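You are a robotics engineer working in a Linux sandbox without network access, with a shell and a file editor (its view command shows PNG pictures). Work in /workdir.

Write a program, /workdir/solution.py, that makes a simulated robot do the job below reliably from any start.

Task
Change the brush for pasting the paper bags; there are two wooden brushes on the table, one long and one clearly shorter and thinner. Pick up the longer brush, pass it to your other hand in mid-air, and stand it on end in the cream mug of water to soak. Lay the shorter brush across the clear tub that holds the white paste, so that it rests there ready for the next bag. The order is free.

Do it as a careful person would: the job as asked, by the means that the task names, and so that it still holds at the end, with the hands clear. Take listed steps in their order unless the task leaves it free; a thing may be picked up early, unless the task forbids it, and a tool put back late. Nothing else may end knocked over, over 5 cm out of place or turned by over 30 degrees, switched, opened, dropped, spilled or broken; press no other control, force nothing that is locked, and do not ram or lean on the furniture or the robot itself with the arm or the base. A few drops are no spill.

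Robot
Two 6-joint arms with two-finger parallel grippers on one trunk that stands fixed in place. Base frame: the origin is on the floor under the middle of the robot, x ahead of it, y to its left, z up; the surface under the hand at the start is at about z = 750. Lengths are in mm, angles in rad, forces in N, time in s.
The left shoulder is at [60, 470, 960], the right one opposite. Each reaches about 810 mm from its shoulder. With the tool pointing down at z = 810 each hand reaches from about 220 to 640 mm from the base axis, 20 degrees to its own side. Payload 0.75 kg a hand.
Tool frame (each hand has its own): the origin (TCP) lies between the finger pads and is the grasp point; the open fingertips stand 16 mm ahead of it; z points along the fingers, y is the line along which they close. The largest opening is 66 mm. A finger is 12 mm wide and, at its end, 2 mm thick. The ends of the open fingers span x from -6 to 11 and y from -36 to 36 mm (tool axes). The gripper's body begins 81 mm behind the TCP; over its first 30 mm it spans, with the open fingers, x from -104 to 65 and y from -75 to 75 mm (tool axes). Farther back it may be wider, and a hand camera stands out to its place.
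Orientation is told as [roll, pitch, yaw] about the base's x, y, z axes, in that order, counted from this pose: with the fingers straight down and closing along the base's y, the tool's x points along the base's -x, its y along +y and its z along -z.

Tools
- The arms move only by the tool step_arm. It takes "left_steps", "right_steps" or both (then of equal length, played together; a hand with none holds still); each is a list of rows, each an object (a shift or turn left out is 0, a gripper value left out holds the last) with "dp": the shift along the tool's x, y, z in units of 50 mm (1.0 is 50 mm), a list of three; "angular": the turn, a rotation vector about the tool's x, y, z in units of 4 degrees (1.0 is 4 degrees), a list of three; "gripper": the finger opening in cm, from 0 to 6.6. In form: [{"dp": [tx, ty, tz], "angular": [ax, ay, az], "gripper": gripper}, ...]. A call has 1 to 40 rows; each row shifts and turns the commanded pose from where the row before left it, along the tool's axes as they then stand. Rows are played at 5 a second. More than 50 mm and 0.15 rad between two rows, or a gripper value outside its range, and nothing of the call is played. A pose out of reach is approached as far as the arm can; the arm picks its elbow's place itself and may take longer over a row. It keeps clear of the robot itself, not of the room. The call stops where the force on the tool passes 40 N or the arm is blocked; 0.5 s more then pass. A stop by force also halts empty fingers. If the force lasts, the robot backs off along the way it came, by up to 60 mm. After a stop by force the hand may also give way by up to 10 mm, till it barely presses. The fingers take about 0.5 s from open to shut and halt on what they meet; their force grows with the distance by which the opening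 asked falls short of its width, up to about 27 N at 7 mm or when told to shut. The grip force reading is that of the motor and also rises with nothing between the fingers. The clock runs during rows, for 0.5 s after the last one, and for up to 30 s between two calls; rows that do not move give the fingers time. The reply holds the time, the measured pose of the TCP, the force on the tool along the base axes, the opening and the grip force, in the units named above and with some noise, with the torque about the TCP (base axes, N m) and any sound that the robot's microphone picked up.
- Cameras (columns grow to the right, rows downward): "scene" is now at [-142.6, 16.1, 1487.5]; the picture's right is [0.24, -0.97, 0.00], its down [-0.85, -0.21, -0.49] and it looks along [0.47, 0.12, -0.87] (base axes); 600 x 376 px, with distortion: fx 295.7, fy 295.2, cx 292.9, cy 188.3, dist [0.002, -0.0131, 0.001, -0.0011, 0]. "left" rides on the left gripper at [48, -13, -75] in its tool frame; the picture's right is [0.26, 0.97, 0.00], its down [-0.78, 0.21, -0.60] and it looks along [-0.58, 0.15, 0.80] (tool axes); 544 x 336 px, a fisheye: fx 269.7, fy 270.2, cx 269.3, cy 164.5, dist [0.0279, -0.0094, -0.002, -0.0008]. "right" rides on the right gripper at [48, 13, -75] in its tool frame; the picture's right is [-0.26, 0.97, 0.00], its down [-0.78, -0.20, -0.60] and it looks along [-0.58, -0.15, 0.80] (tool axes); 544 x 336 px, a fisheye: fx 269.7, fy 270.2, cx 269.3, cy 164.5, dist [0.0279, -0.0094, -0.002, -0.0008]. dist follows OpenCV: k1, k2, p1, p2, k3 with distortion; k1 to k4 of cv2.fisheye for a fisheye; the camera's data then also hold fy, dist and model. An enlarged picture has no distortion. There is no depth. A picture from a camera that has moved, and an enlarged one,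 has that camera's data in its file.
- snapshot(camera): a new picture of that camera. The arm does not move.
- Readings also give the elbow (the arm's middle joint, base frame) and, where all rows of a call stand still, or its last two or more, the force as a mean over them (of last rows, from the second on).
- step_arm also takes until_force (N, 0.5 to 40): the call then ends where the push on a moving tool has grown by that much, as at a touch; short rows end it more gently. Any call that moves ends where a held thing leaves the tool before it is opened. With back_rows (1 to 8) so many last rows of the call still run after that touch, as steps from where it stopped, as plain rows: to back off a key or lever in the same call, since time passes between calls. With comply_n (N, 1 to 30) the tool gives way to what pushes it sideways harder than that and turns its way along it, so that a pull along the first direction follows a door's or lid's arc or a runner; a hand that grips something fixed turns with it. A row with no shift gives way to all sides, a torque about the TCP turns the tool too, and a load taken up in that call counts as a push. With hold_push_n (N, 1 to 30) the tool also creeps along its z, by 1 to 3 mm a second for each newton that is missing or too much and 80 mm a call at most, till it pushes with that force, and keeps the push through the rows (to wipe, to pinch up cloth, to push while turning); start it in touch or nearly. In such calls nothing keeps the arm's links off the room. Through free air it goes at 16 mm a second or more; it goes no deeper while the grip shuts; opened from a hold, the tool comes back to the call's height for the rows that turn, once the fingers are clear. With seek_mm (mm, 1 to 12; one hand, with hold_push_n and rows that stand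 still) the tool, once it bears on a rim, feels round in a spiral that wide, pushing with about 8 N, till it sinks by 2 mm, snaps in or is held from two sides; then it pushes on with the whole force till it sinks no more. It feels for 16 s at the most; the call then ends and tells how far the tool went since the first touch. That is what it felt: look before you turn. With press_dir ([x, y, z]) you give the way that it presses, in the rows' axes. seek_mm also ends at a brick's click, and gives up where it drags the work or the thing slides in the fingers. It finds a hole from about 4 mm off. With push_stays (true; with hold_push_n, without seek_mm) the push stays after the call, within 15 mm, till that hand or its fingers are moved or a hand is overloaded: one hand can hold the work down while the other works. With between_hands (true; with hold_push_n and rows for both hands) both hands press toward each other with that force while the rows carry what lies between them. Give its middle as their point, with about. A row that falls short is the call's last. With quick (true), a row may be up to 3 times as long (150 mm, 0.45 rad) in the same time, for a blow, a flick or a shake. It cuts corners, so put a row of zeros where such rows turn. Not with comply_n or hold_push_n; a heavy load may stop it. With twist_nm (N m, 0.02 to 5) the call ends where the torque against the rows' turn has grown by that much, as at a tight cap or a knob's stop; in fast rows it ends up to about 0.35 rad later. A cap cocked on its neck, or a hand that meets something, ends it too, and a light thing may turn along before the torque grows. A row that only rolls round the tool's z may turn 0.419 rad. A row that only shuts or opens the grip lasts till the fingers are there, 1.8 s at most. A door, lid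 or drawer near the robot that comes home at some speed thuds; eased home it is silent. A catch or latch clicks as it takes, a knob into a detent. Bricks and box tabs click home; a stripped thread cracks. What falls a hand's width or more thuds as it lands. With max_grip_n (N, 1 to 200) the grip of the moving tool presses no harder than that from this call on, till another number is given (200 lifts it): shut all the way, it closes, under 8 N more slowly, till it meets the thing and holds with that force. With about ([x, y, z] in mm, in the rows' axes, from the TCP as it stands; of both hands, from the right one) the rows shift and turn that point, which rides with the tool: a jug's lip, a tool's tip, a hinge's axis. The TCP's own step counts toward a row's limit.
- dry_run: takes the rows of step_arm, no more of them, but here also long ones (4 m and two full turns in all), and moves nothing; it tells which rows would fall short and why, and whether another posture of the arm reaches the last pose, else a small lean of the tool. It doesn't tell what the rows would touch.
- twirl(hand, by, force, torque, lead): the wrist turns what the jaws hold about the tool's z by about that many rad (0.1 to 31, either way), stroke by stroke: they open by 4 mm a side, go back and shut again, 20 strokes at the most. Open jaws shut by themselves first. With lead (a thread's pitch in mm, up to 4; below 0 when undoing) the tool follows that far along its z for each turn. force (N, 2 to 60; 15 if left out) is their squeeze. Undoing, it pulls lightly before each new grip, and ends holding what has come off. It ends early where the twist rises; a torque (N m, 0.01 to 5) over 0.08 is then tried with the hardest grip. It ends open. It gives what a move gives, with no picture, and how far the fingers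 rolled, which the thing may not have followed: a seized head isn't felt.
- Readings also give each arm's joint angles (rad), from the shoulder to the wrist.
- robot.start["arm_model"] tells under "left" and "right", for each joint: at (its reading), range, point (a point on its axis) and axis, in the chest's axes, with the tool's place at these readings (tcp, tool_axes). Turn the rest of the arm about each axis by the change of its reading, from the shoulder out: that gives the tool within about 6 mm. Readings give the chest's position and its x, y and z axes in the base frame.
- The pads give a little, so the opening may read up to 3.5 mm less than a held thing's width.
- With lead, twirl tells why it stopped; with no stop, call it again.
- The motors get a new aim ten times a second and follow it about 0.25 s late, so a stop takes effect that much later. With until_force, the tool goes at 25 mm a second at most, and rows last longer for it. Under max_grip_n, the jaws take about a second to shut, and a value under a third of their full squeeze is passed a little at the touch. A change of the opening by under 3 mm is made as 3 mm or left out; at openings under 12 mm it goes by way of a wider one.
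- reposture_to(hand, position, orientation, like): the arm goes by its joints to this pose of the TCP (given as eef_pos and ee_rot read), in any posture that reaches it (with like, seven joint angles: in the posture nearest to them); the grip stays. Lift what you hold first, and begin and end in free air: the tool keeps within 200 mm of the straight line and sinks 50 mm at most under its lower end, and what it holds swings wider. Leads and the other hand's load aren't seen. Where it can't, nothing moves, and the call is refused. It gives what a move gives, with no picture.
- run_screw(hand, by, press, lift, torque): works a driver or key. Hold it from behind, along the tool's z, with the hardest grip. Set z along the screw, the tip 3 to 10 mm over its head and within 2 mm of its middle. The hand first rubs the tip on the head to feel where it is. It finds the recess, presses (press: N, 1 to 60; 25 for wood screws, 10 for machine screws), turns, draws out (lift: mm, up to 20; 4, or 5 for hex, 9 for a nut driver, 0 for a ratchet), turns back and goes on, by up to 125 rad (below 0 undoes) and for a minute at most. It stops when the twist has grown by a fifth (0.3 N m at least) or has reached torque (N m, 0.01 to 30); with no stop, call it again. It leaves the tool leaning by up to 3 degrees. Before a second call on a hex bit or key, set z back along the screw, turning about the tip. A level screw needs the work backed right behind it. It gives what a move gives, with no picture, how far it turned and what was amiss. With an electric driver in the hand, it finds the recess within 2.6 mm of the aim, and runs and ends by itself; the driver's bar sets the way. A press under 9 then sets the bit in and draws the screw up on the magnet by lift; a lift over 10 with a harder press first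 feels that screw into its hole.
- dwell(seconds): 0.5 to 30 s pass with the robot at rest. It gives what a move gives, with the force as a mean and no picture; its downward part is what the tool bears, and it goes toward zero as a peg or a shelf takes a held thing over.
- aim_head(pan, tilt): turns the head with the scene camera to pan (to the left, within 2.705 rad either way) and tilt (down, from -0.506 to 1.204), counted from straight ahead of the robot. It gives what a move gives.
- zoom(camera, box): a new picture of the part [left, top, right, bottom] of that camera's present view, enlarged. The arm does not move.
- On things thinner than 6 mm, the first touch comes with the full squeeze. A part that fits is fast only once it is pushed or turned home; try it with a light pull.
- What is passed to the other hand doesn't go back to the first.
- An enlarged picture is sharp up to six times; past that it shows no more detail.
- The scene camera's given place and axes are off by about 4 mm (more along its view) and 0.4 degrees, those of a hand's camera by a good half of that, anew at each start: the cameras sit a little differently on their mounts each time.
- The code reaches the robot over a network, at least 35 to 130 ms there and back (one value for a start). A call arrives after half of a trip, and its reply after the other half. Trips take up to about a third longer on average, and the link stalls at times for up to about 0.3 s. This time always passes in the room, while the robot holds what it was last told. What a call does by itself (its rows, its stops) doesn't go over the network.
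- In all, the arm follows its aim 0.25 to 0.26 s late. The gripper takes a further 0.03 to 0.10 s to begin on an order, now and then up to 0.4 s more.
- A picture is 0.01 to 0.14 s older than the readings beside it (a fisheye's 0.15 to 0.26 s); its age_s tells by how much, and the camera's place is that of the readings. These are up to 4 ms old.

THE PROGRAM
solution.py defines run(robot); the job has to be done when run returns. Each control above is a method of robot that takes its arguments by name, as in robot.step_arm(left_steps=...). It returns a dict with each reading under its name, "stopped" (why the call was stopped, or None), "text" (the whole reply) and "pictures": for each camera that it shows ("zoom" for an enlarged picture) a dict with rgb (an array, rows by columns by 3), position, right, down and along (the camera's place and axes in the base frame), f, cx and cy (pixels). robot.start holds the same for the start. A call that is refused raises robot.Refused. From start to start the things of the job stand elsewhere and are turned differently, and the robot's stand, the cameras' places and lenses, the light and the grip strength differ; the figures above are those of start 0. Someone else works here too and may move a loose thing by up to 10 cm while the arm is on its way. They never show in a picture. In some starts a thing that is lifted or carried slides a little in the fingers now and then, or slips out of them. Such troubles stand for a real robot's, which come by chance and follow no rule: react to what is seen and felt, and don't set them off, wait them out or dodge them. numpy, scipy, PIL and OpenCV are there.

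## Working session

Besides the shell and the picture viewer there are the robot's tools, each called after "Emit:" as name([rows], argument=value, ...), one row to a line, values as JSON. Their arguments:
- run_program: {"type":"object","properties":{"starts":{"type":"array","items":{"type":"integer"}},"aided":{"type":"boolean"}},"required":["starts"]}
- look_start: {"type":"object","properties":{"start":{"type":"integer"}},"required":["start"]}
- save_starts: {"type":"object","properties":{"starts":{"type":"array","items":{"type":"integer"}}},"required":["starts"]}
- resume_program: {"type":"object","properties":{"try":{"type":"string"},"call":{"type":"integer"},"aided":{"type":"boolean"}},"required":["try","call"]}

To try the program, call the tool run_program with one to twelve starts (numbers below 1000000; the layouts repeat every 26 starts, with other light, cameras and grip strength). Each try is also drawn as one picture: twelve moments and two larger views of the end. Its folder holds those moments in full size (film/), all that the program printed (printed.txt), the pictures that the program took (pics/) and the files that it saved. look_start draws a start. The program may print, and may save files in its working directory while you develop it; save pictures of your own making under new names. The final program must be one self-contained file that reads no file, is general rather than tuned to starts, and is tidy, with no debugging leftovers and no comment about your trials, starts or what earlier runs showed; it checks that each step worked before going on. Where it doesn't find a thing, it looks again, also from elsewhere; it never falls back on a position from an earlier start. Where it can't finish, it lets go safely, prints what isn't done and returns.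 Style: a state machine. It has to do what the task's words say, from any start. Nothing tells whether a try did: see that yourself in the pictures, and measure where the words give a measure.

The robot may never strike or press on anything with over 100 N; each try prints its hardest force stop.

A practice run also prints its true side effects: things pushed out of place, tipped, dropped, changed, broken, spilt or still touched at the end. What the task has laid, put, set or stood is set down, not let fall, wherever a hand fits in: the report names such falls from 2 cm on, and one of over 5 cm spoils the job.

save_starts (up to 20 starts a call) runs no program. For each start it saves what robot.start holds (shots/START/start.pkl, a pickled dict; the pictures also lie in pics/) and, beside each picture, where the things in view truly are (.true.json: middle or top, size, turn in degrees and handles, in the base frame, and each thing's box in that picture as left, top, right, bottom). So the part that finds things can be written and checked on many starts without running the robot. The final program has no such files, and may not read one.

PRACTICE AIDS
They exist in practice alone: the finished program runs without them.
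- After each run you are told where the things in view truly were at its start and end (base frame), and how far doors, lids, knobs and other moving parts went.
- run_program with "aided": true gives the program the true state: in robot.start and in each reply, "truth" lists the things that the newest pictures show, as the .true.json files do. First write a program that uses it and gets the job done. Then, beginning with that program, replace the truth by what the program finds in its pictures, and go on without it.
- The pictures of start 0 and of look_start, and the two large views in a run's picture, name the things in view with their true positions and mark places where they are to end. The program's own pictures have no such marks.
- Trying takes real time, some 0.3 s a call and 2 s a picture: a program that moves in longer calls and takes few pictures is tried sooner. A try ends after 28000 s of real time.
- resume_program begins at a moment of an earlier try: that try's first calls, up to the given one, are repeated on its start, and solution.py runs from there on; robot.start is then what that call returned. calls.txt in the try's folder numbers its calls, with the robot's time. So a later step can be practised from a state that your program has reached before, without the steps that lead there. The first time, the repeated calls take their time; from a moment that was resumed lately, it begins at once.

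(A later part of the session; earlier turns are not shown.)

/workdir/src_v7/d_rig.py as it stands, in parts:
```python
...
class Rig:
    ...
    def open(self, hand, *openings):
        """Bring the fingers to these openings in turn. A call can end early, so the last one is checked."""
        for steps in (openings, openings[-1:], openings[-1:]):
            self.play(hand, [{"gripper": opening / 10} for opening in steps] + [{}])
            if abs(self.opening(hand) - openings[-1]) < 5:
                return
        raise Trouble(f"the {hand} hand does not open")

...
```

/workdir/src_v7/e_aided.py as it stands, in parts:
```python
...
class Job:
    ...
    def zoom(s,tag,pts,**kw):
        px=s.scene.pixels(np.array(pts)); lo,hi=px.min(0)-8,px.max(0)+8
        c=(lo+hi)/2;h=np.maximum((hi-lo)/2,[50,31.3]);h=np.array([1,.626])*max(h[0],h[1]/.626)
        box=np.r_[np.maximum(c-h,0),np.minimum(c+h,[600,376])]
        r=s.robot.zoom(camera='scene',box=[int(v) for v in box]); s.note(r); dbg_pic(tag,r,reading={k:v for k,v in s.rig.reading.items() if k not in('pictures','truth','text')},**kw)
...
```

Emit:
run_program(starts=[3016,3017,3018,3019,3020,3021,3022,3023,3024])

```text
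start 3016: the program ran to its end; ended at 205 s after 115 calls; force stops 0; side effects: none; picture: runs/049_start3016/film.png
truly, at the start (base frame, mm): paste brush middle [414.0, 63.0, 811.0], turned 64.0 degrees; mug middle [391.0, -166.0, 797.0], turned -89.0 degrees; narrow brush middle [264.0, -56.0, 755.0], turned -118.0 degrees; paste tub middle [429.0, 64.0, 778.0], turned -81.0 degrees; starch paste middle [424.0, 77.0, 769.0]; half-made paper bag middle [368.0, 358.0, 754.0]; card mat middle [375.0, 362.0, 750.0], its own corners [[238.0, 591.0, 750.0], [226.0, 138.0, 750.0], [509.0, 151.0, 750.0], [525.0, 568.0, 750.0]], 100% lying open; paper sheet under the former middle [366.0, 392.0, 751.0], its own corners [[213.0, 618.0, 750.0], [224.0, 149.0, 751.0], [519.0, 189.0, 751.0], [508.0, 610.0, 750.0]], 100% lying open; cardboard former middle [453.0, 359.0, 753.0], turned -90.0 degrees; bone folder middle [442.0, -289.0, 753.0], turned -18.0 degrees
truly, at the end (base frame, mm): paste brush middle [428.0, -96.0, 900.0], turned -134.0 degrees; mug middle [391.0, -166.0, 797.0], turned -89.0 degrees; narrow brush middle [415.0, 55.0, 810.0], turned 10.0 degrees; paste tub middle [428.0, 64.0, 778.0], turned -81.0 degrees; paper sheet under the former middle [366.0, 392.0, 751.0], its own corners [[213.0, 618.0, 750.0], [224.0, 149.0, 751.0], [519.0, 189.0, 751.0], [508.0, 610.0, 750.0]], 100% lying open; half-made paper bag middle [368.0, 358.0, 754.0]; card mat middle [375.0, 362.0, 750.0], its own corners [[238.0, 591.0, 750.0], [226.0, 138.0, 750.0], [509.0, 151.0, 750.0], [525.0, 568.0, 750.0]], 100% lying open; cardboard former middle [453.0, 359.0, 753.0], turned -90.0 degrees; bone folder middle [442.0, -289.0, 753.0],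 turned -18.0 degrees; paper bag middle [475.0, 711.0, 752.0]; paper bag middle [500.0, 750.0, 782.0]; paper bag middle [478.0, 758.0, 775.0]; paper bag middle [479.0, 753.0, 771.0]; paper bag middle [492.0, 755.0, 778.0]; paper bag middle [478.0, 750.0, 768.0]; paper bag middle [473.0, 749.0, 764.0]
pick_narrow: the narrow brush is no longer where it was
Done.

start 3017: the program ran to its end; ended at 166 s after 106 calls; force stops 0; side effects: none; picture: runs/049_start3017/film.png
truly, at the start (base frame, mm): paste brush middle [364.0, 63.0, 811.0], turned 64.0 degrees; mug middle [392.0, -180.0, 797.0], turned -157.0 degrees; narrow brush middle [255.0, -31.0, 755.0], turned 99.0 degrees; paste tub middle [379.0, 63.0, 778.0], turned -81.0 degrees; bone folder middle [392.0, -289.0, 753.0], turned -18.0 degrees; starch paste middle [374.0, 77.0, 769.0]; spare blank middle [631.0, -134.0, 751.0], its own corners [[501.0, 78.0, 751.0], [496.0, -342.0, 751.0], [761.0, -345.0, 751.0], [766.0, 75.0, 751.0]], 100% lying open; spare blank middle [633.0, -138.0, 752.0], its own corners [[505.0, 75.0, 752.0], [496.0, -345.0, 752.0], [761.0, -350.0, 752.0], [770.0, 70.0, 752.0]], 100% lying open; spare blank middle [633.0, -135.0, 750.0], its own corners [[506.0, 78.0, 750.0], [496.0, -342.0, 750.0], [761.0, -349.0, 751.0], [771.0, 71.0, 750.0]], 100% lying open; spare blank middle [634.0, -128.0, 751.0], its own corners [[499.0, 81.0, 751.0], [504.0, -339.0, 751.0], [769.0, -337.0, 751.0], [764.0, 83.0, 751.0]], 100% lying open; spare blank middle [637.0, -140.0, 750.0], its own corners [[500.0, 66.0, 750.0], [510.0, -353.0, 750.0], [775.0, -346.0, 750.0], [764.0, 73.0, 750.0]], 100% lying open; spare blank middle [639.0, -128.0, 751.0], its own corners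 [[503.0, 80.0, 751.0], [510.0, -340.0, 751.0], [775.0, -336.0, 751.0], [768.0, 84.0, 751.0]], 100% lying open; half-made paper bag middle [318.0, 358.0, 754.0]; card mat middle [325.0, 362.0, 750.0], its own corners [[188.0, 591.0, 750.0], [176.0, 138.0, 750.0], [459.0, 151.0, 750.0], [475.0, 568.0, 750.0]], 100% lying open
truly, at the end (base frame, mm): paste brush middle [432.0, -234.0, 903.0], turned 111.0 degrees; mug middle [392.0, -180.0, 797.0], turned -157.0 degrees; narrow brush middle [370.0, 59.0, 811.0], turned 9.0 degrees; paste tub middle [378.0, 64.0, 778.0], turned -81.0 degrees; paper sheet under the former middle [316.0, 392.0, 751.0], its own corners [[163.0, 618.0, 750.0], [174.0, 149.0, 751.0], [469.0, 189.0, 751.0], [458.0, 610.0, 750.0]], 100% lying open; half-made paper bag middle [318.0, 358.0, 754.0]; card mat middle [325.0, 362.0, 750.0], its own corners [[188.0, 591.0, 750.0], [176.0, 138.0, 750.0], [459.0, 151.0, 750.0], [475.0, 568.0, 750.0]], 100% lying open; cardboard former middle [403.0, 359.0, 753.0], turned -90.0 degrees; bone folder middle [392.0, -289.0, 753.0], turned -18.0 degrees; paper bag middle [425.0, 711.0, 752.0]; paper bag middle [450.0, 750.0, 782.0]; paper bag middle [442.0, 755.0, 778.0]; paper bag middle [428.0, 758.0, 775.0]; paper bag middle [429.0, 753.0, 771.0]; paper bag middle [428.0, 750.0, 768.0]; paper bag middle [423.0, 749.0, 764.0]
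Done.

start 3018: the program ran to its end; ended at 181 s after 108 calls; force stops 0; side effects: none; picture: runs/049_start3018/film.png
truly, at the start (base frame, mm): paste brush middle [414.0, 163.0, 811.0], turned 64.0 degrees; mug middle [424.0, -69.0, 797.0], turned 30.0 degrees; narrow brush middle [243.0, 45.0, 755.0], turned -113.0 degrees; paste tub middle [429.0, 163.0, 778.0], turned -81.0 degrees; bone folder middle [442.0, -189.0, 753.0], turned -18.0 degrees; starch paste middle [424.0, 177.0, 769.0]; spare blank middle [681.0, -34.0, 751.0], its own corners [[551.0, 178.0, 751.0], [546.0, -242.0, 751.0], [811.0, -245.0, 751.0], [816.0, 175.0, 751.0]], 100% lying open; spare blank middle [683.0, -38.0, 752.0], its own corners [[555.0, 175.0, 752.0], [546.0, -245.0, 752.0], [811.0, -250.0, 752.0], [820.0, 170.0, 752.0]], 100% lying open; spare blank middle [684.0, -28.0, 751.0], its own corners [[549.0, 181.0, 751.0], [554.0, -239.0, 751.0], [819.0, -237.0, 751.0], [814.0, 183.0, 751.0]], 100% lying open; spare blank middle [687.0, -40.0, 750.0], its own corners [[550.0, 166.0, 750.0], [560.0, -253.0, 750.0], [825.0, -247.0, 750.0], [814.0, 173.0, 750.0]], 100% lying open; spare blank middle [689.0, -28.0, 751.0], its own corners [[553.0, 180.0, 751.0], [560.0, -240.0, 751.0], [825.0, -236.0, 751.0], [818.0, 184.0, 751.0]], 100% lying open; half-made paper bag middle [368.0, 458.0, 754.0]; card mat middle [375.0, 462.0, 750.0], its own corners [[238.0, 691.0, 750.0], [226.0, 238.0, 750.0], [509.0, 251.0, 750.0], [525.0, 668.0, 750.0]], 100% lying open
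truly, at the end (base frame, mm): paste brush middle [471.0, -94.0, 898.0], turned 166.0 degrees; mug middle [424.0, -69.0, 797.0], turned 30.0 degrees; narrow brush middle [421.0, 160.0, 810.0], turned 9.0 degrees; paste tub middle [429.0, 164.0, 778.0], turned -81.0 degrees; half-made paper bag middle [368.0, 458.0, 754.0]; paper sheet under the former middle [366.0, 492.0, 751.0], its own corners [[213.0, 718.0, 750.0], [224.0, 249.0, 751.0], [519.0, 289.0, 751.0], [508.0, 710.0, 750.0]], 100% lying open; card mat middle [375.0, 462.0, 750.0], its own corners [[238.0, 691.0, 750.0], [226.0, 238.0, 750.0], [509.0, 251.0, 750.0], [525.0, 668.0, 750.0]], 100% lying open; cardboard former middle [453.0, 459.0, 753.0], turned -90.0 degrees; starch paste middle [426.0, 175.0, 769.0]
pick_narrow: the narrow brush is no longer where it was
Done.

start 3019: the program ran to its end; ended at 184 s after 105 calls; force stops 0; side effects: none; picture: runs/049_start3019/film.png
truly, at the start (base frame, mm): paste brush middle [264.0, 338.0, 811.0], turned 109.0 degrees; mug middle [412.0, 158.0, 797.0], turned -135.0 degrees; narrow brush middle [239.0, 183.0, 755.0], turned 138.0 degrees; paste tub middle [282.0, 349.0, 778.0], turned -35.0 degrees; starch paste middle [273.0, 355.0, 769.0]; cardboard former middle [67.0, 574.0, 753.0], turned -45.0 degrees; card mat middle [9.0, 521.0, 750.0], its own corners [[-249.0, 586.0, 750.0], [63.0, 258.0, 750.0], [253.0, 467.0, 750.0], [-30.0, 773.0, 750.0]], 100% lying open; paper sheet under the former middle [-18.0, 536.0, 751.0], its own corners [[-286.0, 587.0, 750.0], [53.0, 264.0, 751.0], [233.0, 501.0, 751.0], [-72.0, 791.0, 750.0]], 100% lying open; small paper sheet middle [395.0, 639.0, 751.0], its own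 corners [[292.0, 634.0, 751.0], [379.0, 537.0, 751.0], [498.0, 644.0, 751.0], [411.0, 741.0, 751.0]], 100% lying open; small paper sheet middle [395.0, 642.0, 751.0], its own corners [[293.0, 630.0, 751.0], [386.0, 539.0, 751.0], [498.0, 653.0, 751.0], [405.0, 744.0, 751.0]], 100% lying open; small paper sheet middle [395.0, 644.0, 751.0], its own corners [[293.0, 632.0, 751.0], [386.0, 542.0, 751.0], [497.0, 657.0, 751.0], [404.0, 747.0, 751.0]], 100% lying open; small paper sheet middle [402.0, 641.0, 750.0], its own corners [[299.0, 634.0, 750.0], [388.0, 539.0, 750.0], [505.0, 648.0, 750.0], [416.0, 744.0, 750.0]], 100% lying open; small paper sheet middle [398.0, 647.0, 750.0], its own corners [[296.0, 631.0, 750.0], [393.0, 544.0, 750.0], [500.0, 663.0, 750.0], [403.0, 750.0, 750.0]], 100% lying open; spare blank middle [574.0, 393.0, 751.0], its own corners [[331.0, 446.0, 751.0], [631.0, 152.0, 751.0], [817.0, 341.0, 751.0], [517.0, 635.0, 751.0]], 100% lying open; spare blank middle [578.0, 397.0, 751.0], its own corners [[334.0, 447.0, 751.0], [637.0, 156.0, 751.0], [821.0, 346.0, 751.0], [519.0, 638.0, 751.0]], 100% lying open; spare blank middle [576.0, 387.0, 751.0], its own corners [[335.0, 445.0, 751.0], [628.0, 145.0, 751.0], [818.0, 330.0, 751.0], [524.0, 630.0, 751.0]], 100% lying open
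truly, at the end (base frame, mm): paste brush middle [458.0, 118.0, 901.0], turned 132.0 degrees; mug middle [412.0, 158.0, 797.0], turned -135.0 degrees; narrow brush middle [277.0, 349.0, 810.0], turned -126.0 degrees; paste tub middle [282.0, 349.0, 778.0], turned -35.0 degrees; starch paste middle [273.0, 355.0, 769.0]; small paper sheet middle [395.0, 639.0, 751.0], its own corners [[292.0, 634.0, 751.0], [379.0, 537.0, 751.0], [498.0, 644.0, 751.0], [411.0, 741.0, 751.0]], 100% lying open; small paper sheet middle [395.0, 642.0, 751.0], its own corners [[293.0, 630.0, 751.0], [386.0, 539.0, 751.0], [498.0, 653.0, 751.0], [405.0, 744.0, 751.0]], 100% lying open; small paper sheet middle [402.0, 641.0, 750.0], its own corners [[299.0, 634.0, 750.0], [388.0, 539.0, 750.0], [505.0, 648.0, 750.0], [416.0, 744.0, 750.0]], 100% lying open; small paper sheet middle [395.0, 644.0, 751.0], its own corners [[293.0, 632.0, 751.0], [386.0, 542.0, 751.0], [497.0, 657.0, 751.0], [404.0, 747.0, 751.0]], 100% lying open; spare blank middle [574.0, 393.0, 751.0], its own corners [[331.0, 446.0, 751.0], [631.0, 152.0, 751.0], [817.0, 341.0, 751.0], [517.0, 635.0, 751.0]], 100% lying open; spare blank middle [578.0, 397.0, 751.0], its own corners [[334.0, 447.0, 751.0], [637.0, 156.0, 751.0], [821.0, 346.0, 751.0], [519.0, 638.0, 751.0]], 100% lying open; spare blank middle [576.0, 387.0, 751.0], its own corners [[335.0, 445.0, 751.0], [628.0, 145.0, 751.0], [818.0, 330.0, 751.0], [524.0, 630.0, 751.0]], 100% lying open; spare blank middle [579.0, 388.0, 750.0], its own corners [[338.0, 448.0, 750.0], [628.0, 144.0, 750.0], [820.0, 327.0, 751.0], [530.0, 631.0, 750.0]], 100% lying open; spare blank middle [580.0, 386.0, 752.0], its own corners [[339.0, 446.0, 752.0], [630.0, 142.0,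 752.0], [821.0, 326.0, 752.0], [530.0, 629.0, 752.0]], 100% lying open; spare blank middle [585.0, 387.0, 750.0], its own corners [[341.0, 436.0, 750.0], [646.0, 147.0, 750.0], [829.0, 339.0, 750.0], [524.0, 628.0, 750.0]], 100% lying open; cardboard former middle [67.0, 574.0, 753.0], turned -45.0 degrees
Done.

start 3020: the program ran to its end; ended at 154 s after 92 calls; force stops 0; side effects: none; picture: runs/049_start3020/film.png
truly, at the start (base frame, mm): paste brush middle [364.0, 113.0, 811.0], turned 64.0 degrees; mug middle [372.0, -128.0, 797.0], turned 165.0 degrees; narrow brush middle [250.0, -111.0, 755.0], turned 91.0 degrees; paste tub middle [379.0, 114.0, 778.0], turned -81.0 degrees; starch paste middle [374.0, 127.0, 769.0]; bone folder middle [392.0, -239.0, 753.0], turned -18.0 degrees; half-made paper bag middle [318.0, 408.0, 754.0]; card mat middle [325.0, 412.0, 750.0], its own corners [[188.0, 641.0, 750.0], [176.0, 188.0, 750.0], [459.0, 201.0, 750.0], [475.0, 618.0, 750.0]], 100% lying open; cardboard former middle [403.0, 409.0, 753.0], turned -90.0 degrees; paper sheet under the former middle [316.0, 442.0, 751.0], its own corners [[163.0, 668.0, 750.0], [174.0, 199.0, 751.0], [469.0, 239.0, 751.0], [458.0, 660.0, 750.0]], 100% lying open; spare blank middle [631.0, -84.0, 751.0], its own corners [[501.0, 128.0, 751.0], [496.0, -292.0, 751.0], [761.0, -295.0, 751.0], [766.0, 125.0, 751.0]], 100% lying open; spare blank middle [633.0, -87.0, 752.0], its own corners [[505.0, 125.0, 752.0], [496.0, -295.0, 752.0], [761.0, -300.0, 752.0], [770.0, 120.0, 752.0]], 100% lying open; spare blank middle [633.0, -85.0, 750.0], its own corners [[506.0, 128.0, 750.0], [496.0, -292.0, 750.0], [761.0, -298.0, 751.0], [771.0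, 121.0, 750.0]], 100% lying open; spare blank middle [634.0, -78.0, 751.0], its own corners [[499.0, 131.0, 751.0], [504.0, -289.0, 751.0], [769.0, -286.0, 751.0], [764.0, 134.0, 751.0]], 100% lying open; spare blank middle [637.0, -90.0, 750.0], its own corners [[500.0, 117.0, 750.0], [511.0, -303.0, 750.0], [775.0, -296.0, 750.0], [764.0, 124.0, 750.0]], 100% lying open; spare blank middle [639.0, -78.0, 751.0], its own corners [[503.0, 130.0, 751.0], [510.0, -290.0, 751.0], [775.0, -285.0, 751.0], [768.0, 135.0, 751.0]], 100% lying open
truly, at the end (base frame, mm): paste brush middle [447.0, -108.0, 901.0], turned -165.0 degrees; mug middle [372.0, -128.0, 797.0], turned 165.0 degrees; narrow brush middle [360.0, 103.0, 810.0], turned 19.0 degrees; paste tub middle [378.0, 114.0, 778.0], turned -81.0 degrees; paper sheet under the former middle [316.0, 442.0, 751.0], its own corners [[163.0, 668.0, 750.0], [174.0, 199.0, 751.0], [469.0, 239.0, 751.0], [458.0, 660.0, 750.0]], 100% lying open; half-made paper bag middle [318.0, 408.0, 754.0]; card mat middle [325.0, 412.0, 750.0], its own corners [[188.0, 641.0, 750.0], [176.0, 188.0, 750.0], [459.0, 201.0, 750.0], [475.0, 618.0, 750.0]], 100% lying open; cardboard former middle [403.0, 409.0, 753.0], turned -90.0 degrees; bone folder middle [392.0, -239.0, 753.0], turned -18.0 degrees; paper bag middle [425.0, 761.0, 752.0]; paper bag middle [522.0, 722.0, 753.0]; paper bag middle [450.0, 800.0, 782.0]; paper bag middle [442.0, 805.0, 778.0]; paper bag middle [429.0, 803.0, 771.0]; paper bag middle [428.0, 800.0, 768.0]; paper bag middle [428.0, 808.0, 775.0]
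Done.

start 3021: the program ran to its end; ended at 161 s after 97 calls; force stops 0; side effects: none; picture: runs/049_start3021/film.png
truly, at the start (base frame, mm): paste brush middle [464.0, 113.0, 811.0], turned 64.0 degrees; mug middle [461.0, -114.0, 797.0], turned -159.0 degrees; narrow brush middle [288.0, -77.0, 755.0], turned -112.0 degrees; paste tub middle [479.0, 114.0, 778.0], turned -81.0 degrees; starch paste middle [474.0, 127.0, 769.0]; bone folder middle [492.0, -239.0, 753.0], turned -18.0 degrees; half-made paper bag middle [418.0, 408.0, 754.0]; card mat middle [425.0, 412.0, 750.0], its own corners [[288.0, 641.0, 750.0], [276.0, 188.0, 750.0], [559.0, 201.0, 750.0], [575.0, 618.0, 750.0]], 100% lying open; paper sheet under the former middle [416.0, 442.0, 751.0], its own corners [[263.0, 668.0, 750.0], [274.0, 199.0, 751.0], [569.0, 239.0, 751.0], [558.0, 660.0, 750.0]], 100% lying open; cardboard former middle [503.0, 409.0, 753.0], turned -90.0 degrees
truly, at the end (base frame, mm): paste brush middle [538.0, -128.0, 899.0], turned 158.0 degrees; mug middle [461.0, -114.0, 797.0], turned -159.0 degrees; narrow brush middle [470.0, 108.0, 810.0], turned 9.0 degrees; paste tub middle [479.0, 114.0, 778.0], turned -81.0 degrees; paper sheet under the former middle [416.0, 442.0, 751.0], its own corners [[263.0, 668.0, 750.0], [274.0, 199.0, 751.0], [569.0, 239.0, 751.0], [558.0, 660.0, 750.0]], 100% lying open; half-made paper bag middle [418.0, 408.0, 754.0]; card mat middle [425.0, 412.0, 750.0], its own corners [[288.0, 641.0, 750.0], [276.0, 188.0, 750.0], [559.0, 201.0, 750.0], [575.0, 618.0, 750.0]], 100% lying open; cardboard former middle [503.0, 409.0, 753.0], turned -90.0 degrees; bone folder middle [492.0, -239.0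, 753.0], turned -18.0 degrees
Done.

start 3022: the program ran to its end; ended at 150 s after 92 calls; force stops 0; side effects: none; picture: runs/049_start3022/film.png
truly, at the start (base frame, mm): paste brush middle [414.0, 163.0, 811.0], turned 64.0 degrees; mug middle [440.0, -48.0, 797.0], turned -90.0 degrees; narrow brush middle [238.0, 90.0, 755.0], turned -76.0 degrees; paste tub middle [429.0, 163.0, 778.0], turned -81.0 degrees; bone folder middle [442.0, -189.0, 753.0], turned -18.0 degrees; starch paste middle [424.0, 177.0, 769.0]; half-made paper bag middle [368.0, 458.0, 754.0]; card mat middle [375.0, 462.0, 750.0], its own corners [[238.0, 691.0, 750.0], [226.0, 238.0, 750.0], [509.0, 251.0, 750.0], [525.0, 668.0, 750.0]], 100% lying open; cardboard former middle [453.0, 459.0, 753.0], turned -90.0 degrees; paper sheet under the former middle [366.0, 492.0, 751.0], its own corners [[213.0, 718.0, 750.0], [224.0, 249.0, 751.0], [519.0, 289.0, 751.0], [508.0, 710.0, 750.0]], 100% lying open; spare blank middle [681.0, -34.0, 751.0], its own corners [[551.0, 178.0, 751.0], [546.0, -242.0, 751.0], [811.0, -245.0, 751.0], [816.0, 175.0, 751.0]], 100% lying open; spare blank middle [683.0, -38.0, 752.0], its own corners [[555.0, 175.0, 752.0], [546.0, -245.0, 752.0], [811.0, -250.0, 752.0], [820.0, 170.0, 752.0]], 100% lying open; spare blank middle [683.0, -35.0, 750.0], its own corners [[556.0, 178.0, 750.0], [546.0, -242.0, 750.0], [811.0, -249.0, 751.0], [821.0, 171.0, 750.0]], 100% lying open; spare blank middle [684.0, -28.0, 751.0], its own corners [[549.0, 181.0, 751.0], [554.0, -239.0, 751.0], [819.0, -237.0, 751.0], [814.0, 183.0, 751.0]], 100% lying open; spare blank middle [687.0, -40.0, 750.0], its own corners [[550.0, 166.0,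 750.0], [560.0, -253.0, 750.0], [825.0, -247.0, 750.0], [814.0, 173.0, 750.0]], 100% lying open; spare blank middle [689.0, -28.0, 751.0], its own corners [[553.0, 180.0, 751.0], [560.0, -240.0, 751.0], [825.0, -236.0, 751.0], [818.0, 184.0, 751.0]], 100% lying open
truly, at the end (base frame, mm): paste brush middle [500.0, -7.0, 898.0], turned -160.0 degrees; mug middle [440.0, -48.0, 797.0], turned -90.0 degrees; narrow brush middle [406.0, 161.0, 810.0], turned 10.0 degrees; paste tub middle [429.0, 164.0, 778.0], turned -81.0 degrees; half-made paper bag middle [368.0, 458.0, 754.0]; paper sheet under the former middle [366.0, 492.0, 751.0], its own corners [[213.0, 718.0, 750.0], [224.0, 249.0, 751.0], [519.0, 289.0, 751.0], [508.0, 710.0, 750.0]], 100% lying open; card mat middle [375.0, 462.0, 750.0], its own corners [[238.0, 691.0, 750.0], [226.0, 238.0, 750.0], [509.0, 251.0, 750.0], [525.0, 668.0, 750.0]], 100% lying open; cardboard former middle [453.0, 459.0, 753.0], turned -90.0 degrees; starch paste middle [429.0, 171.0, 770.0]
Done.

start 3023: the program ran to its end; ended at 154 s after 96 calls; force stops 0; side effects: narrow brush does not stay where it was left; picture: runs/049_start3023/film.png
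truly, at the start (base frame, mm): paste brush middle [464.0, 13.0, 811.0], turned 64.0 degrees; mug middle [487.0, -227.0, 797.0], turned 168.0 degrees; narrow brush middle [320.0, -27.0, 755.0], turned -63.0 degrees; paste tub middle [479.0, 13.0, 778.0], turned -81.0 degrees; starch paste middle [474.0, 27.0, 769.0]; half-made paper bag middle [418.0, 308.0, 754.0]; card mat middle [425.0, 312.0, 750.0], its own corners [[288.0, 541.0, 750.0], [276.0, 88.0, 750.0], [559.0, 101.0, 750.0], [575.0, 518.0, 750.0]], 100% lying open; paper sheet under the former middle [416.0, 342.0, 751.0], its own corners [[263.0, 568.0, 750.0], [274.0, 99.0, 751.0], [569.0, 139.0, 751.0], [558.0, 560.0, 750.0]], 100% lying open; cardboard former middle [503.0, 309.0, 753.0], turned -90.0 degrees; bone folder middle [492.0, -339.0, 753.0], turned -18.0 degrees
truly, at the end (base frame, mm): paste brush middle [547.0, -279.0, 899.0], turned 128.0 degrees; mug middle [487.0, -227.0, 797.0], turned 168.0 degrees; narrow brush middle [466.0, 32.0, 812.0], turned 10.0 degrees; paste tub middle [479.0, 14.0, 778.0], turned -81.0 degrees; paper sheet under the former middle [416.0, 342.0, 751.0], its own corners [[263.0, 568.0, 750.0], [274.0, 99.0, 751.0], [569.0, 139.0, 751.0], [558.0, 560.0, 750.0]], 100% lying open; half-made paper bag middle [418.0, 308.0, 754.0]; card mat middle [425.0, 312.0, 750.0], its own corners [[288.0, 541.0, 750.0], [276.0, 88.0, 750.0], [559.0, 101.0, 750.0], [575.0, 518.0, 750.0]], 100% lying open; bone folder middle [492.0, -339.0, 753.0], turned -18.0 degrees; cardboard former middle [503.0, 309.0, 753.0], turned -90.0 degrees; paper bag middle [525.0, 661.0, 752.0]; paper bag middle [550.0, 700.0, 782.0]; paper bag middle [528.0, 708.0, 775.0]; paper bag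 middle [529.0, 703.0, 771.0]; paper bag middle [528.0, 700.0, 768.0]; paper bag middle [523.0, 699.0, 764.0]; paper bag middle [542.0, 705.0, 778.0]
Done.

start 3024: the program ran to its end; ended at 144 s after 89 calls; force stops 0; side effects: none; picture: runs/049_start3024/film.png
truly, at the start (base frame, mm): paste brush middle [414.0, 63.0, 811.0], turned 64.0 degrees; mug middle [388.0, -186.0, 797.0], turned 2.0 degrees; narrow brush middle [239.0, -112.0, 755.0], turned -95.0 degrees; paste tub middle [429.0, 64.0, 778.0], turned -81.0 degrees; starch paste middle [424.0, 77.0, 769.0]; bone folder middle [442.0, -289.0, 753.0], turned -18.0 degrees; half-made paper bag middle [368.0, 358.0, 754.0]; card mat middle [375.0, 362.0, 750.0], its own corners [[238.0, 591.0, 750.0], [226.0, 138.0, 750.0], [509.0, 151.0, 750.0], [525.0, 568.0, 750.0]], 100% lying open; cardboard former middle [453.0, 359.0, 753.0], turned -90.0 degrees; paper sheet under the former middle [366.0, 392.0, 751.0], its own corners [[213.0, 618.0, 750.0], [224.0, 149.0, 751.0], [519.0, 189.0, 751.0], [508.0, 610.0, 750.0]], 100% lying open
truly, at the end (base frame, mm): paste brush middle [431.0, -165.0, 898.0], turned -163.0 degrees; mug middle [388.0, -186.0, 797.0], turned 2.0 degrees; narrow brush middle [427.0, 61.0, 810.0], turned 10.0 degrees; paste tub middle [429.0, 63.0, 778.0], turned -81.0 degrees; paper sheet under the former middle [366.0, 392.0, 751.0], its own corners [[213.0, 618.0, 750.0], [224.0, 149.0, 751.0], [519.0, 189.0, 751.0], [508.0, 610.0, 750.0]], 100% lying open; half-made paper bag middle [368.0, 358.0, 754.0]; card mat middle [375.0, 362.0, 750.0], its own corners [[238.0, 591.0, 750.0], [226.0, 138.0, 750.0], [509.0, 151.0, 750.0],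 [525.0, 568.0, 750.0]], 100% lying open; cardboard former middle [453.0, 359.0, 753.0], turned -90.0 degrees; bone folder middle [442.0, -289.0, 753.0], turned -18.0 degrees; paper bag middle [475.0, 711.0, 752.0]; paper bag middle [500.0, 750.0, 782.0]; paper bag middle [478.0, 758.0, 775.0]; paper bag middle [479.0, 753.0, 771.0]; paper bag middle [478.0, 750.0, 768.0]; paper bag middle [492.0, 755.0, 778.0]; paper bag middle [473.0, 749.0, 764.0]
Done.
```

View /workdir/runs/049_start3023/film.png

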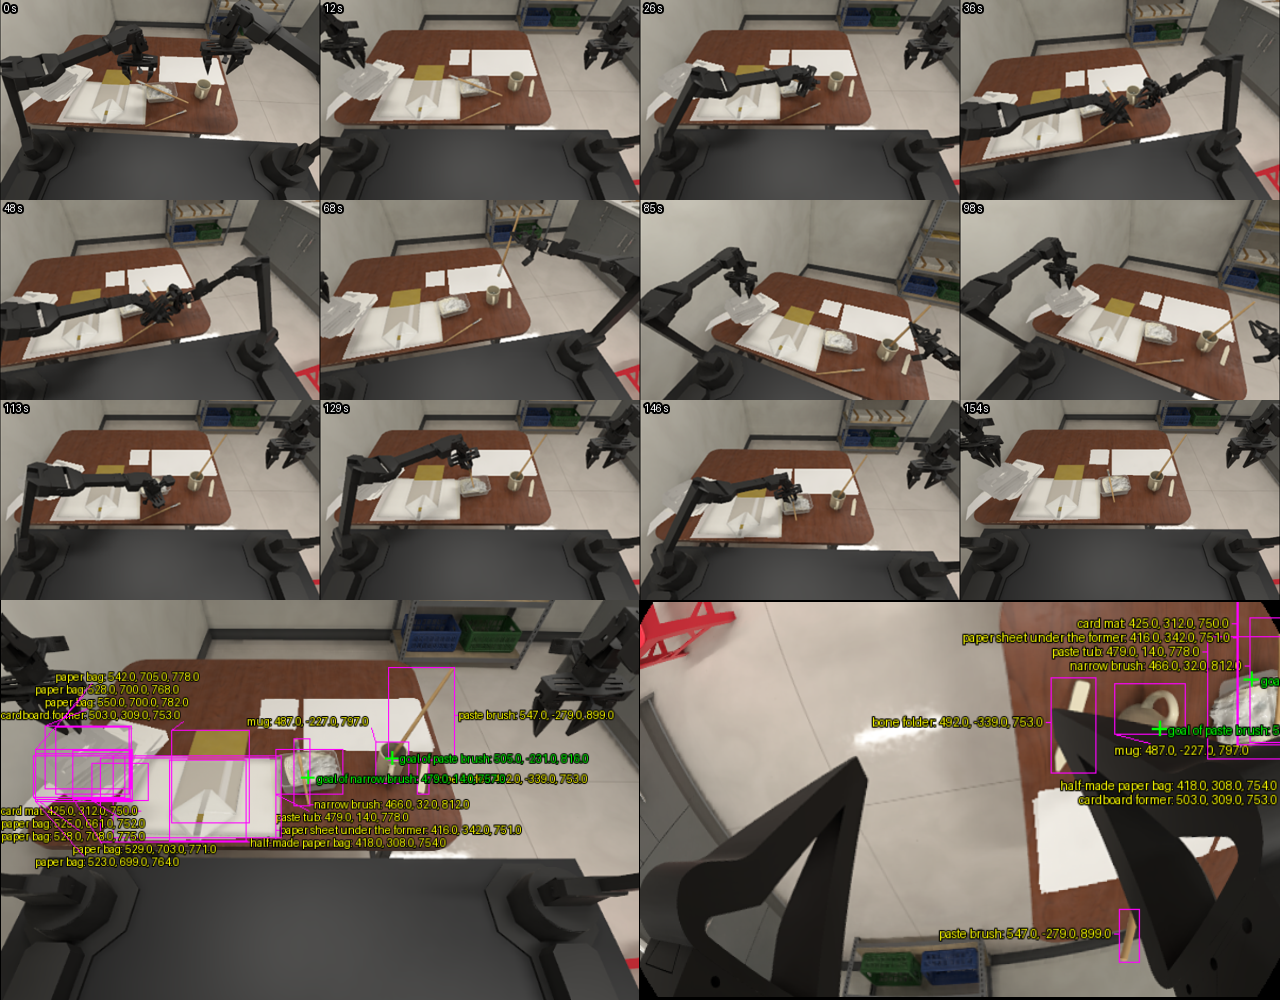

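```bash
cd /workdir && ls runs/049_start3023/pics | grep png | tail -12; tail -22 runs/049_start3023/calls.txt | cut -c1-200; ls runs/049_start3023/film; grep -n "def lies_across" -A16 src/b_find.py
```

```text
078_zoom.png
079_zoom.png
080_zoom.png
085_left.png
087_left.png
092_left.png
099_zoom.png
106_zoom.png
115_zoom.png
116_zoom.png
117_zoom.png
118_zoom.png
75 121.8 s step_arm
76 124.7 s step_arm
77 129.0 s step_arm
78 130.5 s step_arm
79 131.6 s aim_head
80 131.7 s zoom
81 134.2 s step_arm
82 135.6 s step_arm
83 136.9 s step_arm
84 138.2 s step_arm
85 139.3 s aim_head
86 139.3 s zoom
87 141.9 s step_arm
88 143.7 s step_arm
89 146.2 s step_arm
90 148.8 s step_arm
91 152.9 s step_arm
92 154.0 s aim_head
93 154.1 s zoom
94 154.1 s zoom
95 154.2 s zoom
96 154.2 s zoom
00_0s.png
01_12s.png
02_26s.png
03_36s.png
04_48s.png
05_68s.png
06_85s.png
07_98s.png
08_113s.png
09_129s.png
10_146s.png
11_154s.png
320:def lies_across(tub, brush):
321-    """Whether the narrow brush rests level on the rim, balanced over the tub, with both ends beyond it."""
322-    points = along(brush, np.array([0, NARROW.balance, NARROW.length]))
323-    butt, balance, tip = beyond_rim(tub, points)
324-    return np.all(np.abs(points[:, 2] - TUB_RIM - 5) < 14) and min(butt, tip) > 5 and balance < -12
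325-
326-
327-class Eyes:
328-    """Takes the pictures."""
329-
330-    def __init__(self, robot):
331-        self.robot, pictures = robot, robot.start["pictures"]
332-        self.casts = {camera: colour_cast(picture["rgb"]) for camera, picture in pictures.items()}
333-        self.size = np.array(pictures["scene"]["rgb"].shape[1::-1])
334-        self.scene = View(pictures["scene"], 1.0)
335-
336-    def aim(self, pan, tilt):
```

```bash
cd /workdir && cat > solution.py <<'EOF'
import numpy as np
from PIL import Image
def show(r):
    print(round(r['time'],1), [(t['name'],t['centre'],t.get('yaw'),t.get('foot_top_z'),t.get('top_z')) for t in r.get('truth',[]) if t['name'] in ('narrow brush','starch paste','paste tub')])
def run(robot):
    for i in range(12):
        r = robot.zoom(camera='scene', box=[250,120,350,200]); show(r)
        Image.fromarray(r['pictures']['zoom']['rgb']).save(f'w{i}.png')
        robot.dwell(seconds=0.7 if i < 8 else 5)
EOF
python3 - <<'EOF'
from PIL import Image
ims=[Image.open(f'/workdir/runs/049_start3023/pics/{n}_zoom.png') for n in ('099','106','115','116','117','118')]
w,h=ims[0].size; o=Image.new('RGB',(w*3,h*2))
for i,m in enumerate(ims): o.paste(m,((i%3)*w,(i//3)*h))
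o.save('/workdir/dev/o3023.png')
EOF
```

```text
(no output)
```

Emit:
resume_program(try="049_start3023", call=92, aided=true)

```text
start 3023: the program crashed; ended at 154 s after 1 calls; force stops 0; side effects: narrow brush does not stay where it was left; picture: runs/050_start3023/film.png
truly, at the start (base frame, mm): paste brush middle [464.0, 13.0, 811.0], turned 64.0 degrees; mug middle [487.0, -227.0, 797.0], turned 168.0 degrees; narrow brush middle [320.0, -27.0, 755.0], turned -63.0 degrees; paste tub middle [479.0, 13.0, 778.0], turned -81.0 degrees; starch paste middle [474.0, 27.0, 769.0]; half-made paper bag middle [418.0, 308.0, 754.0]; card mat middle [425.0, 312.0, 750.0], its own corners [[288.0, 541.0, 750.0], [276.0, 88.0, 750.0], [559.0, 101.0, 750.0], [575.0, 518.0, 750.0]], 100% lying open; paper sheet under the former middle [416.0, 342.0, 751.0], its own corners [[263.0, 568.0, 750.0], [274.0, 99.0, 751.0], [569.0, 139.0, 751.0], [558.0, 560.0, 750.0]], 100% lying open; cardboard former middle [503.0, 309.0, 753.0], turned -90.0 degrees; bone folder middle [492.0, -339.0, 753.0], turned -18.0 degrees
truly, at the end (base frame, mm): paste brush middle [547.0, -279.0, 899.0], turned 128.0 degrees; mug middle [487.0, -227.0, 797.0], turned 168.0 degrees; narrow brush middle [466.0, 32.0, 811.0], turned 10.0 degrees; paste tub middle [479.0, 14.0, 778.0], turned -81.0 degrees; paper sheet under the former middle [416.0, 342.0, 751.0], its own corners [[263.0, 568.0, 750.0], [274.0, 99.0, 751.0], [569.0, 139.0, 751.0], [558.0, 560.0, 750.0]], 100% lying open; half-made paper bag middle [418.0, 308.0, 754.0]; card mat middle [425.0, 312.0, 750.0], its own corners [[288.0, 541.0, 750.0], [276.0, 88.0, 750.0], [559.0, 101.0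, 750.0], [575.0, 518.0, 750.0]], 100% lying open; bone folder middle [492.0, -339.0, 753.0], turned -18.0 degrees; cardboard former middle [503.0, 309.0, 753.0], turned -90.0 degrees; paper bag middle [525.0, 661.0, 752.0]; paper bag middle [550.0, 700.0, 782.0]; paper bag middle [528.0, 708.0, 775.0]; paper bag middle [529.0, 703.0, 771.0]; paper bag middle [528.0, 700.0, 768.0]; paper bag middle [523.0, 699.0, 764.0]; paper bag middle [542.0, 705.0, 778.0]
Traceback (most recent call last):
  File "solution.py", line 7, in run
    r = robot.zoom(camera='scene', box=[250,120,350,200]); show(r)
                                                           ~~~~^^^
  File "solution.py", line 4, in show
    print(round(r['time'],1), [(t['name'],t['centre'],t.get('yaw'),t.get('foot_top_z'),t.get('top_z')) for t in r.get('truth',[]) if t['name'] in ('narrow brush','starch paste','paste tub')])
                ~^^^^^^^^
KeyError: 'time'
```

```bash
cd /workdir && cp solution_final_v3.py solution.py
```

```text
(no output)
```

View /workdir/dev/o3023.png

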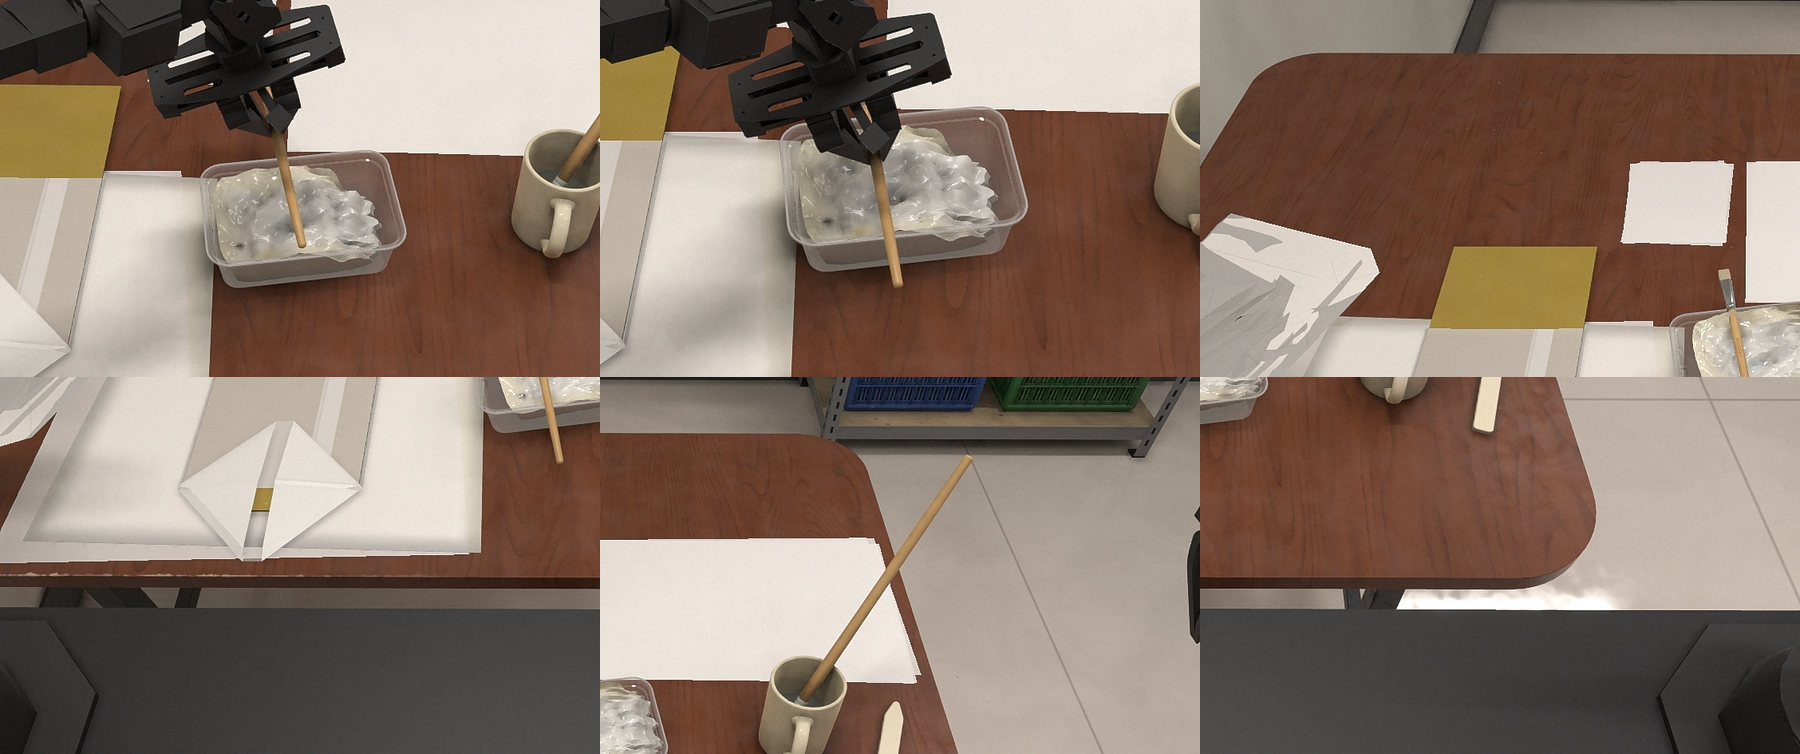

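```bash
cd /workdir && cat > dev/probe.py <<'EOF'
import numpy as np
from PIL import Image
def show(t, r):
    print(t, [(t['name'],t['centre'],t.get('yaw'),t.get('foot_top_z'),t.get('top_z')) for t in r.get('truth',[]) if t['name'] in ('narrow brush','starch paste','paste tub')])
def run(robot):
    t = robot.start['time']
    for i in range(12):
        r = robot.zoom(camera='scene', box=[240,125,340,200]); show(t, r)
        Image.fromarray(r['pictures']['zoom']['rgb']).save(f'w{i}.png')
        t = robot.dwell(seconds=0.7 if i < 8 else 5)['time']
EOF
cp dev/probe.py solution.py
```

```text
(no output)
```

Emit:
resume_program(try="049_start3023", call=92, aided=true)

```text
start 3023: the program ran to its end; ended at 189 s after 24 calls; force stops 0; side effects: narrow brush tipped; picture: runs/051_start3023/film.png
truly, at the start (base frame, mm): paste brush middle [464.0, 13.0, 811.0], turned 64.0 degrees; mug middle [487.0, -227.0, 797.0], turned 168.0 degrees; narrow brush middle [320.0, -27.0, 755.0], turned -63.0 degrees; paste tub middle [479.0, 13.0, 778.0], turned -81.0 degrees; starch paste middle [474.0, 27.0, 769.0]; half-made paper bag middle [418.0, 308.0, 754.0]; card mat middle [425.0, 312.0, 750.0], its own corners [[288.0, 541.0, 750.0], [276.0, 88.0, 750.0], [559.0, 101.0, 750.0], [575.0, 518.0, 750.0]], 100% lying open; paper sheet under the former middle [416.0, 342.0, 751.0], its own corners [[263.0, 568.0, 750.0], [274.0, 99.0, 751.0], [569.0, 139.0, 751.0], [558.0, 560.0, 750.0]], 100% lying open; cardboard former middle [503.0, 309.0, 753.0], turned -90.0 degrees; bone folder middle [492.0, -339.0, 753.0], turned -18.0 degrees
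truly, at the end (base frame, mm): paste brush middle [547.0, -279.0, 899.0], turned 128.0 degrees; mug middle [487.0, -227.0, 797.0], turned 168.0 degrees; narrow brush middle [450.0, 39.0, 813.0], turned 13.0 degrees; paste tub middle [479.0, 14.0, 778.0], turned -81.0 degrees; paper sheet under the former middle [416.0, 342.0, 751.0], its own corners [[263.0, 568.0, 750.0], [274.0, 99.0, 751.0], [569.0, 139.0, 751.0], [558.0, 560.0, 750.0]], 100% lying open; half-made paper bag middle [418.0, 308.0, 754.0]; card mat middle [425.0, 312.0, 750.0], its own corners [[288.0, 541.0, 750.0], [276.0, 88.0, 750.0], [559.0, 101.0, 750.0], [575.0, 518.0, 750.0]], 100% lying open; bone folder middle [492.0, -339.0, 753.0], turned -18.0 degrees; cardboard former middle [503.0, 309.0, 753.0], turned -90.0 degrees; paper bag middle [525.0, 661.0, 752.0]; paper bag middle [550.0, 700.0, 782.0]; paper bag middle [528.0, 708.0, 775.0]; paper bag middle [529.0, 703.0, 771.0]; paper bag middle [528.0, 700.0, 768.0]; paper bag middle [523.0, 699.0, 764.0]; paper bag middle [542.0, 705.0, 778.0]
154.0 [('narrow brush', [467.0, 32.0, 811.0], 10.0, [803.0, 820.0], None), ('paste tub', [479.0, 14.0, 778.0], -81.0, [750.0, 806.0], None)]
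155.5 [('narrow brush', [465.0, 32.0, 812.0], 10.0, [802.0, 823.0], None), ('paste tub', [479.0, 14.0, 778.0], -81.0, [750.0, 806.0], None)]
156.9 [('narrow brush', [463.0, 32.0, 814.0], 9.0, [799.0, 830.0], None), ('paste tub', [479.0, 14.0, 778.0], -81.0, [750.0, 806.0], None)]
158.4 [('narrow brush', [462.0, 33.0, 815.0], 8.0, [796.0, 834.0], None), ('paste tub', [479.0, 14.0, 778.0], -81.0, [750.0, 806.0], None)]
159.8 [('narrow brush', [461.0, 33.0, 817.0], 9.0, [794.0, 839.0], None), ('paste tub', [479.0, 14.0, 778.0], -81.0, [750.0, 806.0], None)]
161.3 [('narrow brush', [460.0, 34.0, 818.0], 9.0, [792.0, 843.0], None), ('paste tub', [479.0, 14.0, 778.0], -81.0, [750.0, 806.0], None)]
162.7 [('narrow brush', [459.0, 35.0, 818.0], 11.0, [791.0, 845.0], None), ('paste tub', [478.0, 14.0, 778.0], -81.0, [750.0, 806.0], None)]
164.2 [('narrow brush', [458.0, 36.0, 818.0], 12.0, [790.0, 847.0], None), ('paste tub', [478.0, 14.0, 778.0], -81.0, [750.0, 806.0], None)]
165.6 [('narrow brush', [457.0, 37.0, 818.0], 13.0, [789.0, 847.0], None), ('paste tub', [478.0, 14.0, 778.0], -81.0, [750.0, 806.0], None)]
171.3 [('narrow brush', [452.0, 40.0, 814.0], 14.0, [794.0, 835.0], None), ('paste tub', [478.0, 14.0, 778.0], -81.0, [750.0, 806.0], None)]
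177.1 [('narrow brush', [450.0, 39.0, 813.0], 13.0, [797.0, 829.0], None), ('paste tub', [479.0, 14.0, 778.0], -81.0, [750.0, 806.0], None)]
182.9 [('narrow brush', [450.0, 39.0, 813.0], 13.0, [797.0, 829.0], None), ('paste tub', [479.0, 14.0, 778.0], -81.0, [750.0, 806.0], None)]
```

```bash
cd /workdir && cp solution_final_v3.py solution.py; python3 - <<'EOF'
from PIL import Image
ims=[Image.open(f'/workdir/runs/051_start3023/w{n}.png') for n in (0,2,4,7,9,11)]
w,h=ims[0].size; o=Image.new('RGB',(w*3,h*2))
for i,m in enumerate(ims): o.paste(m,((i%3)*w,(i//3)*h))
o.save('/workdir/dev/o3023.png')
EOF
```

```text
(no output)
```

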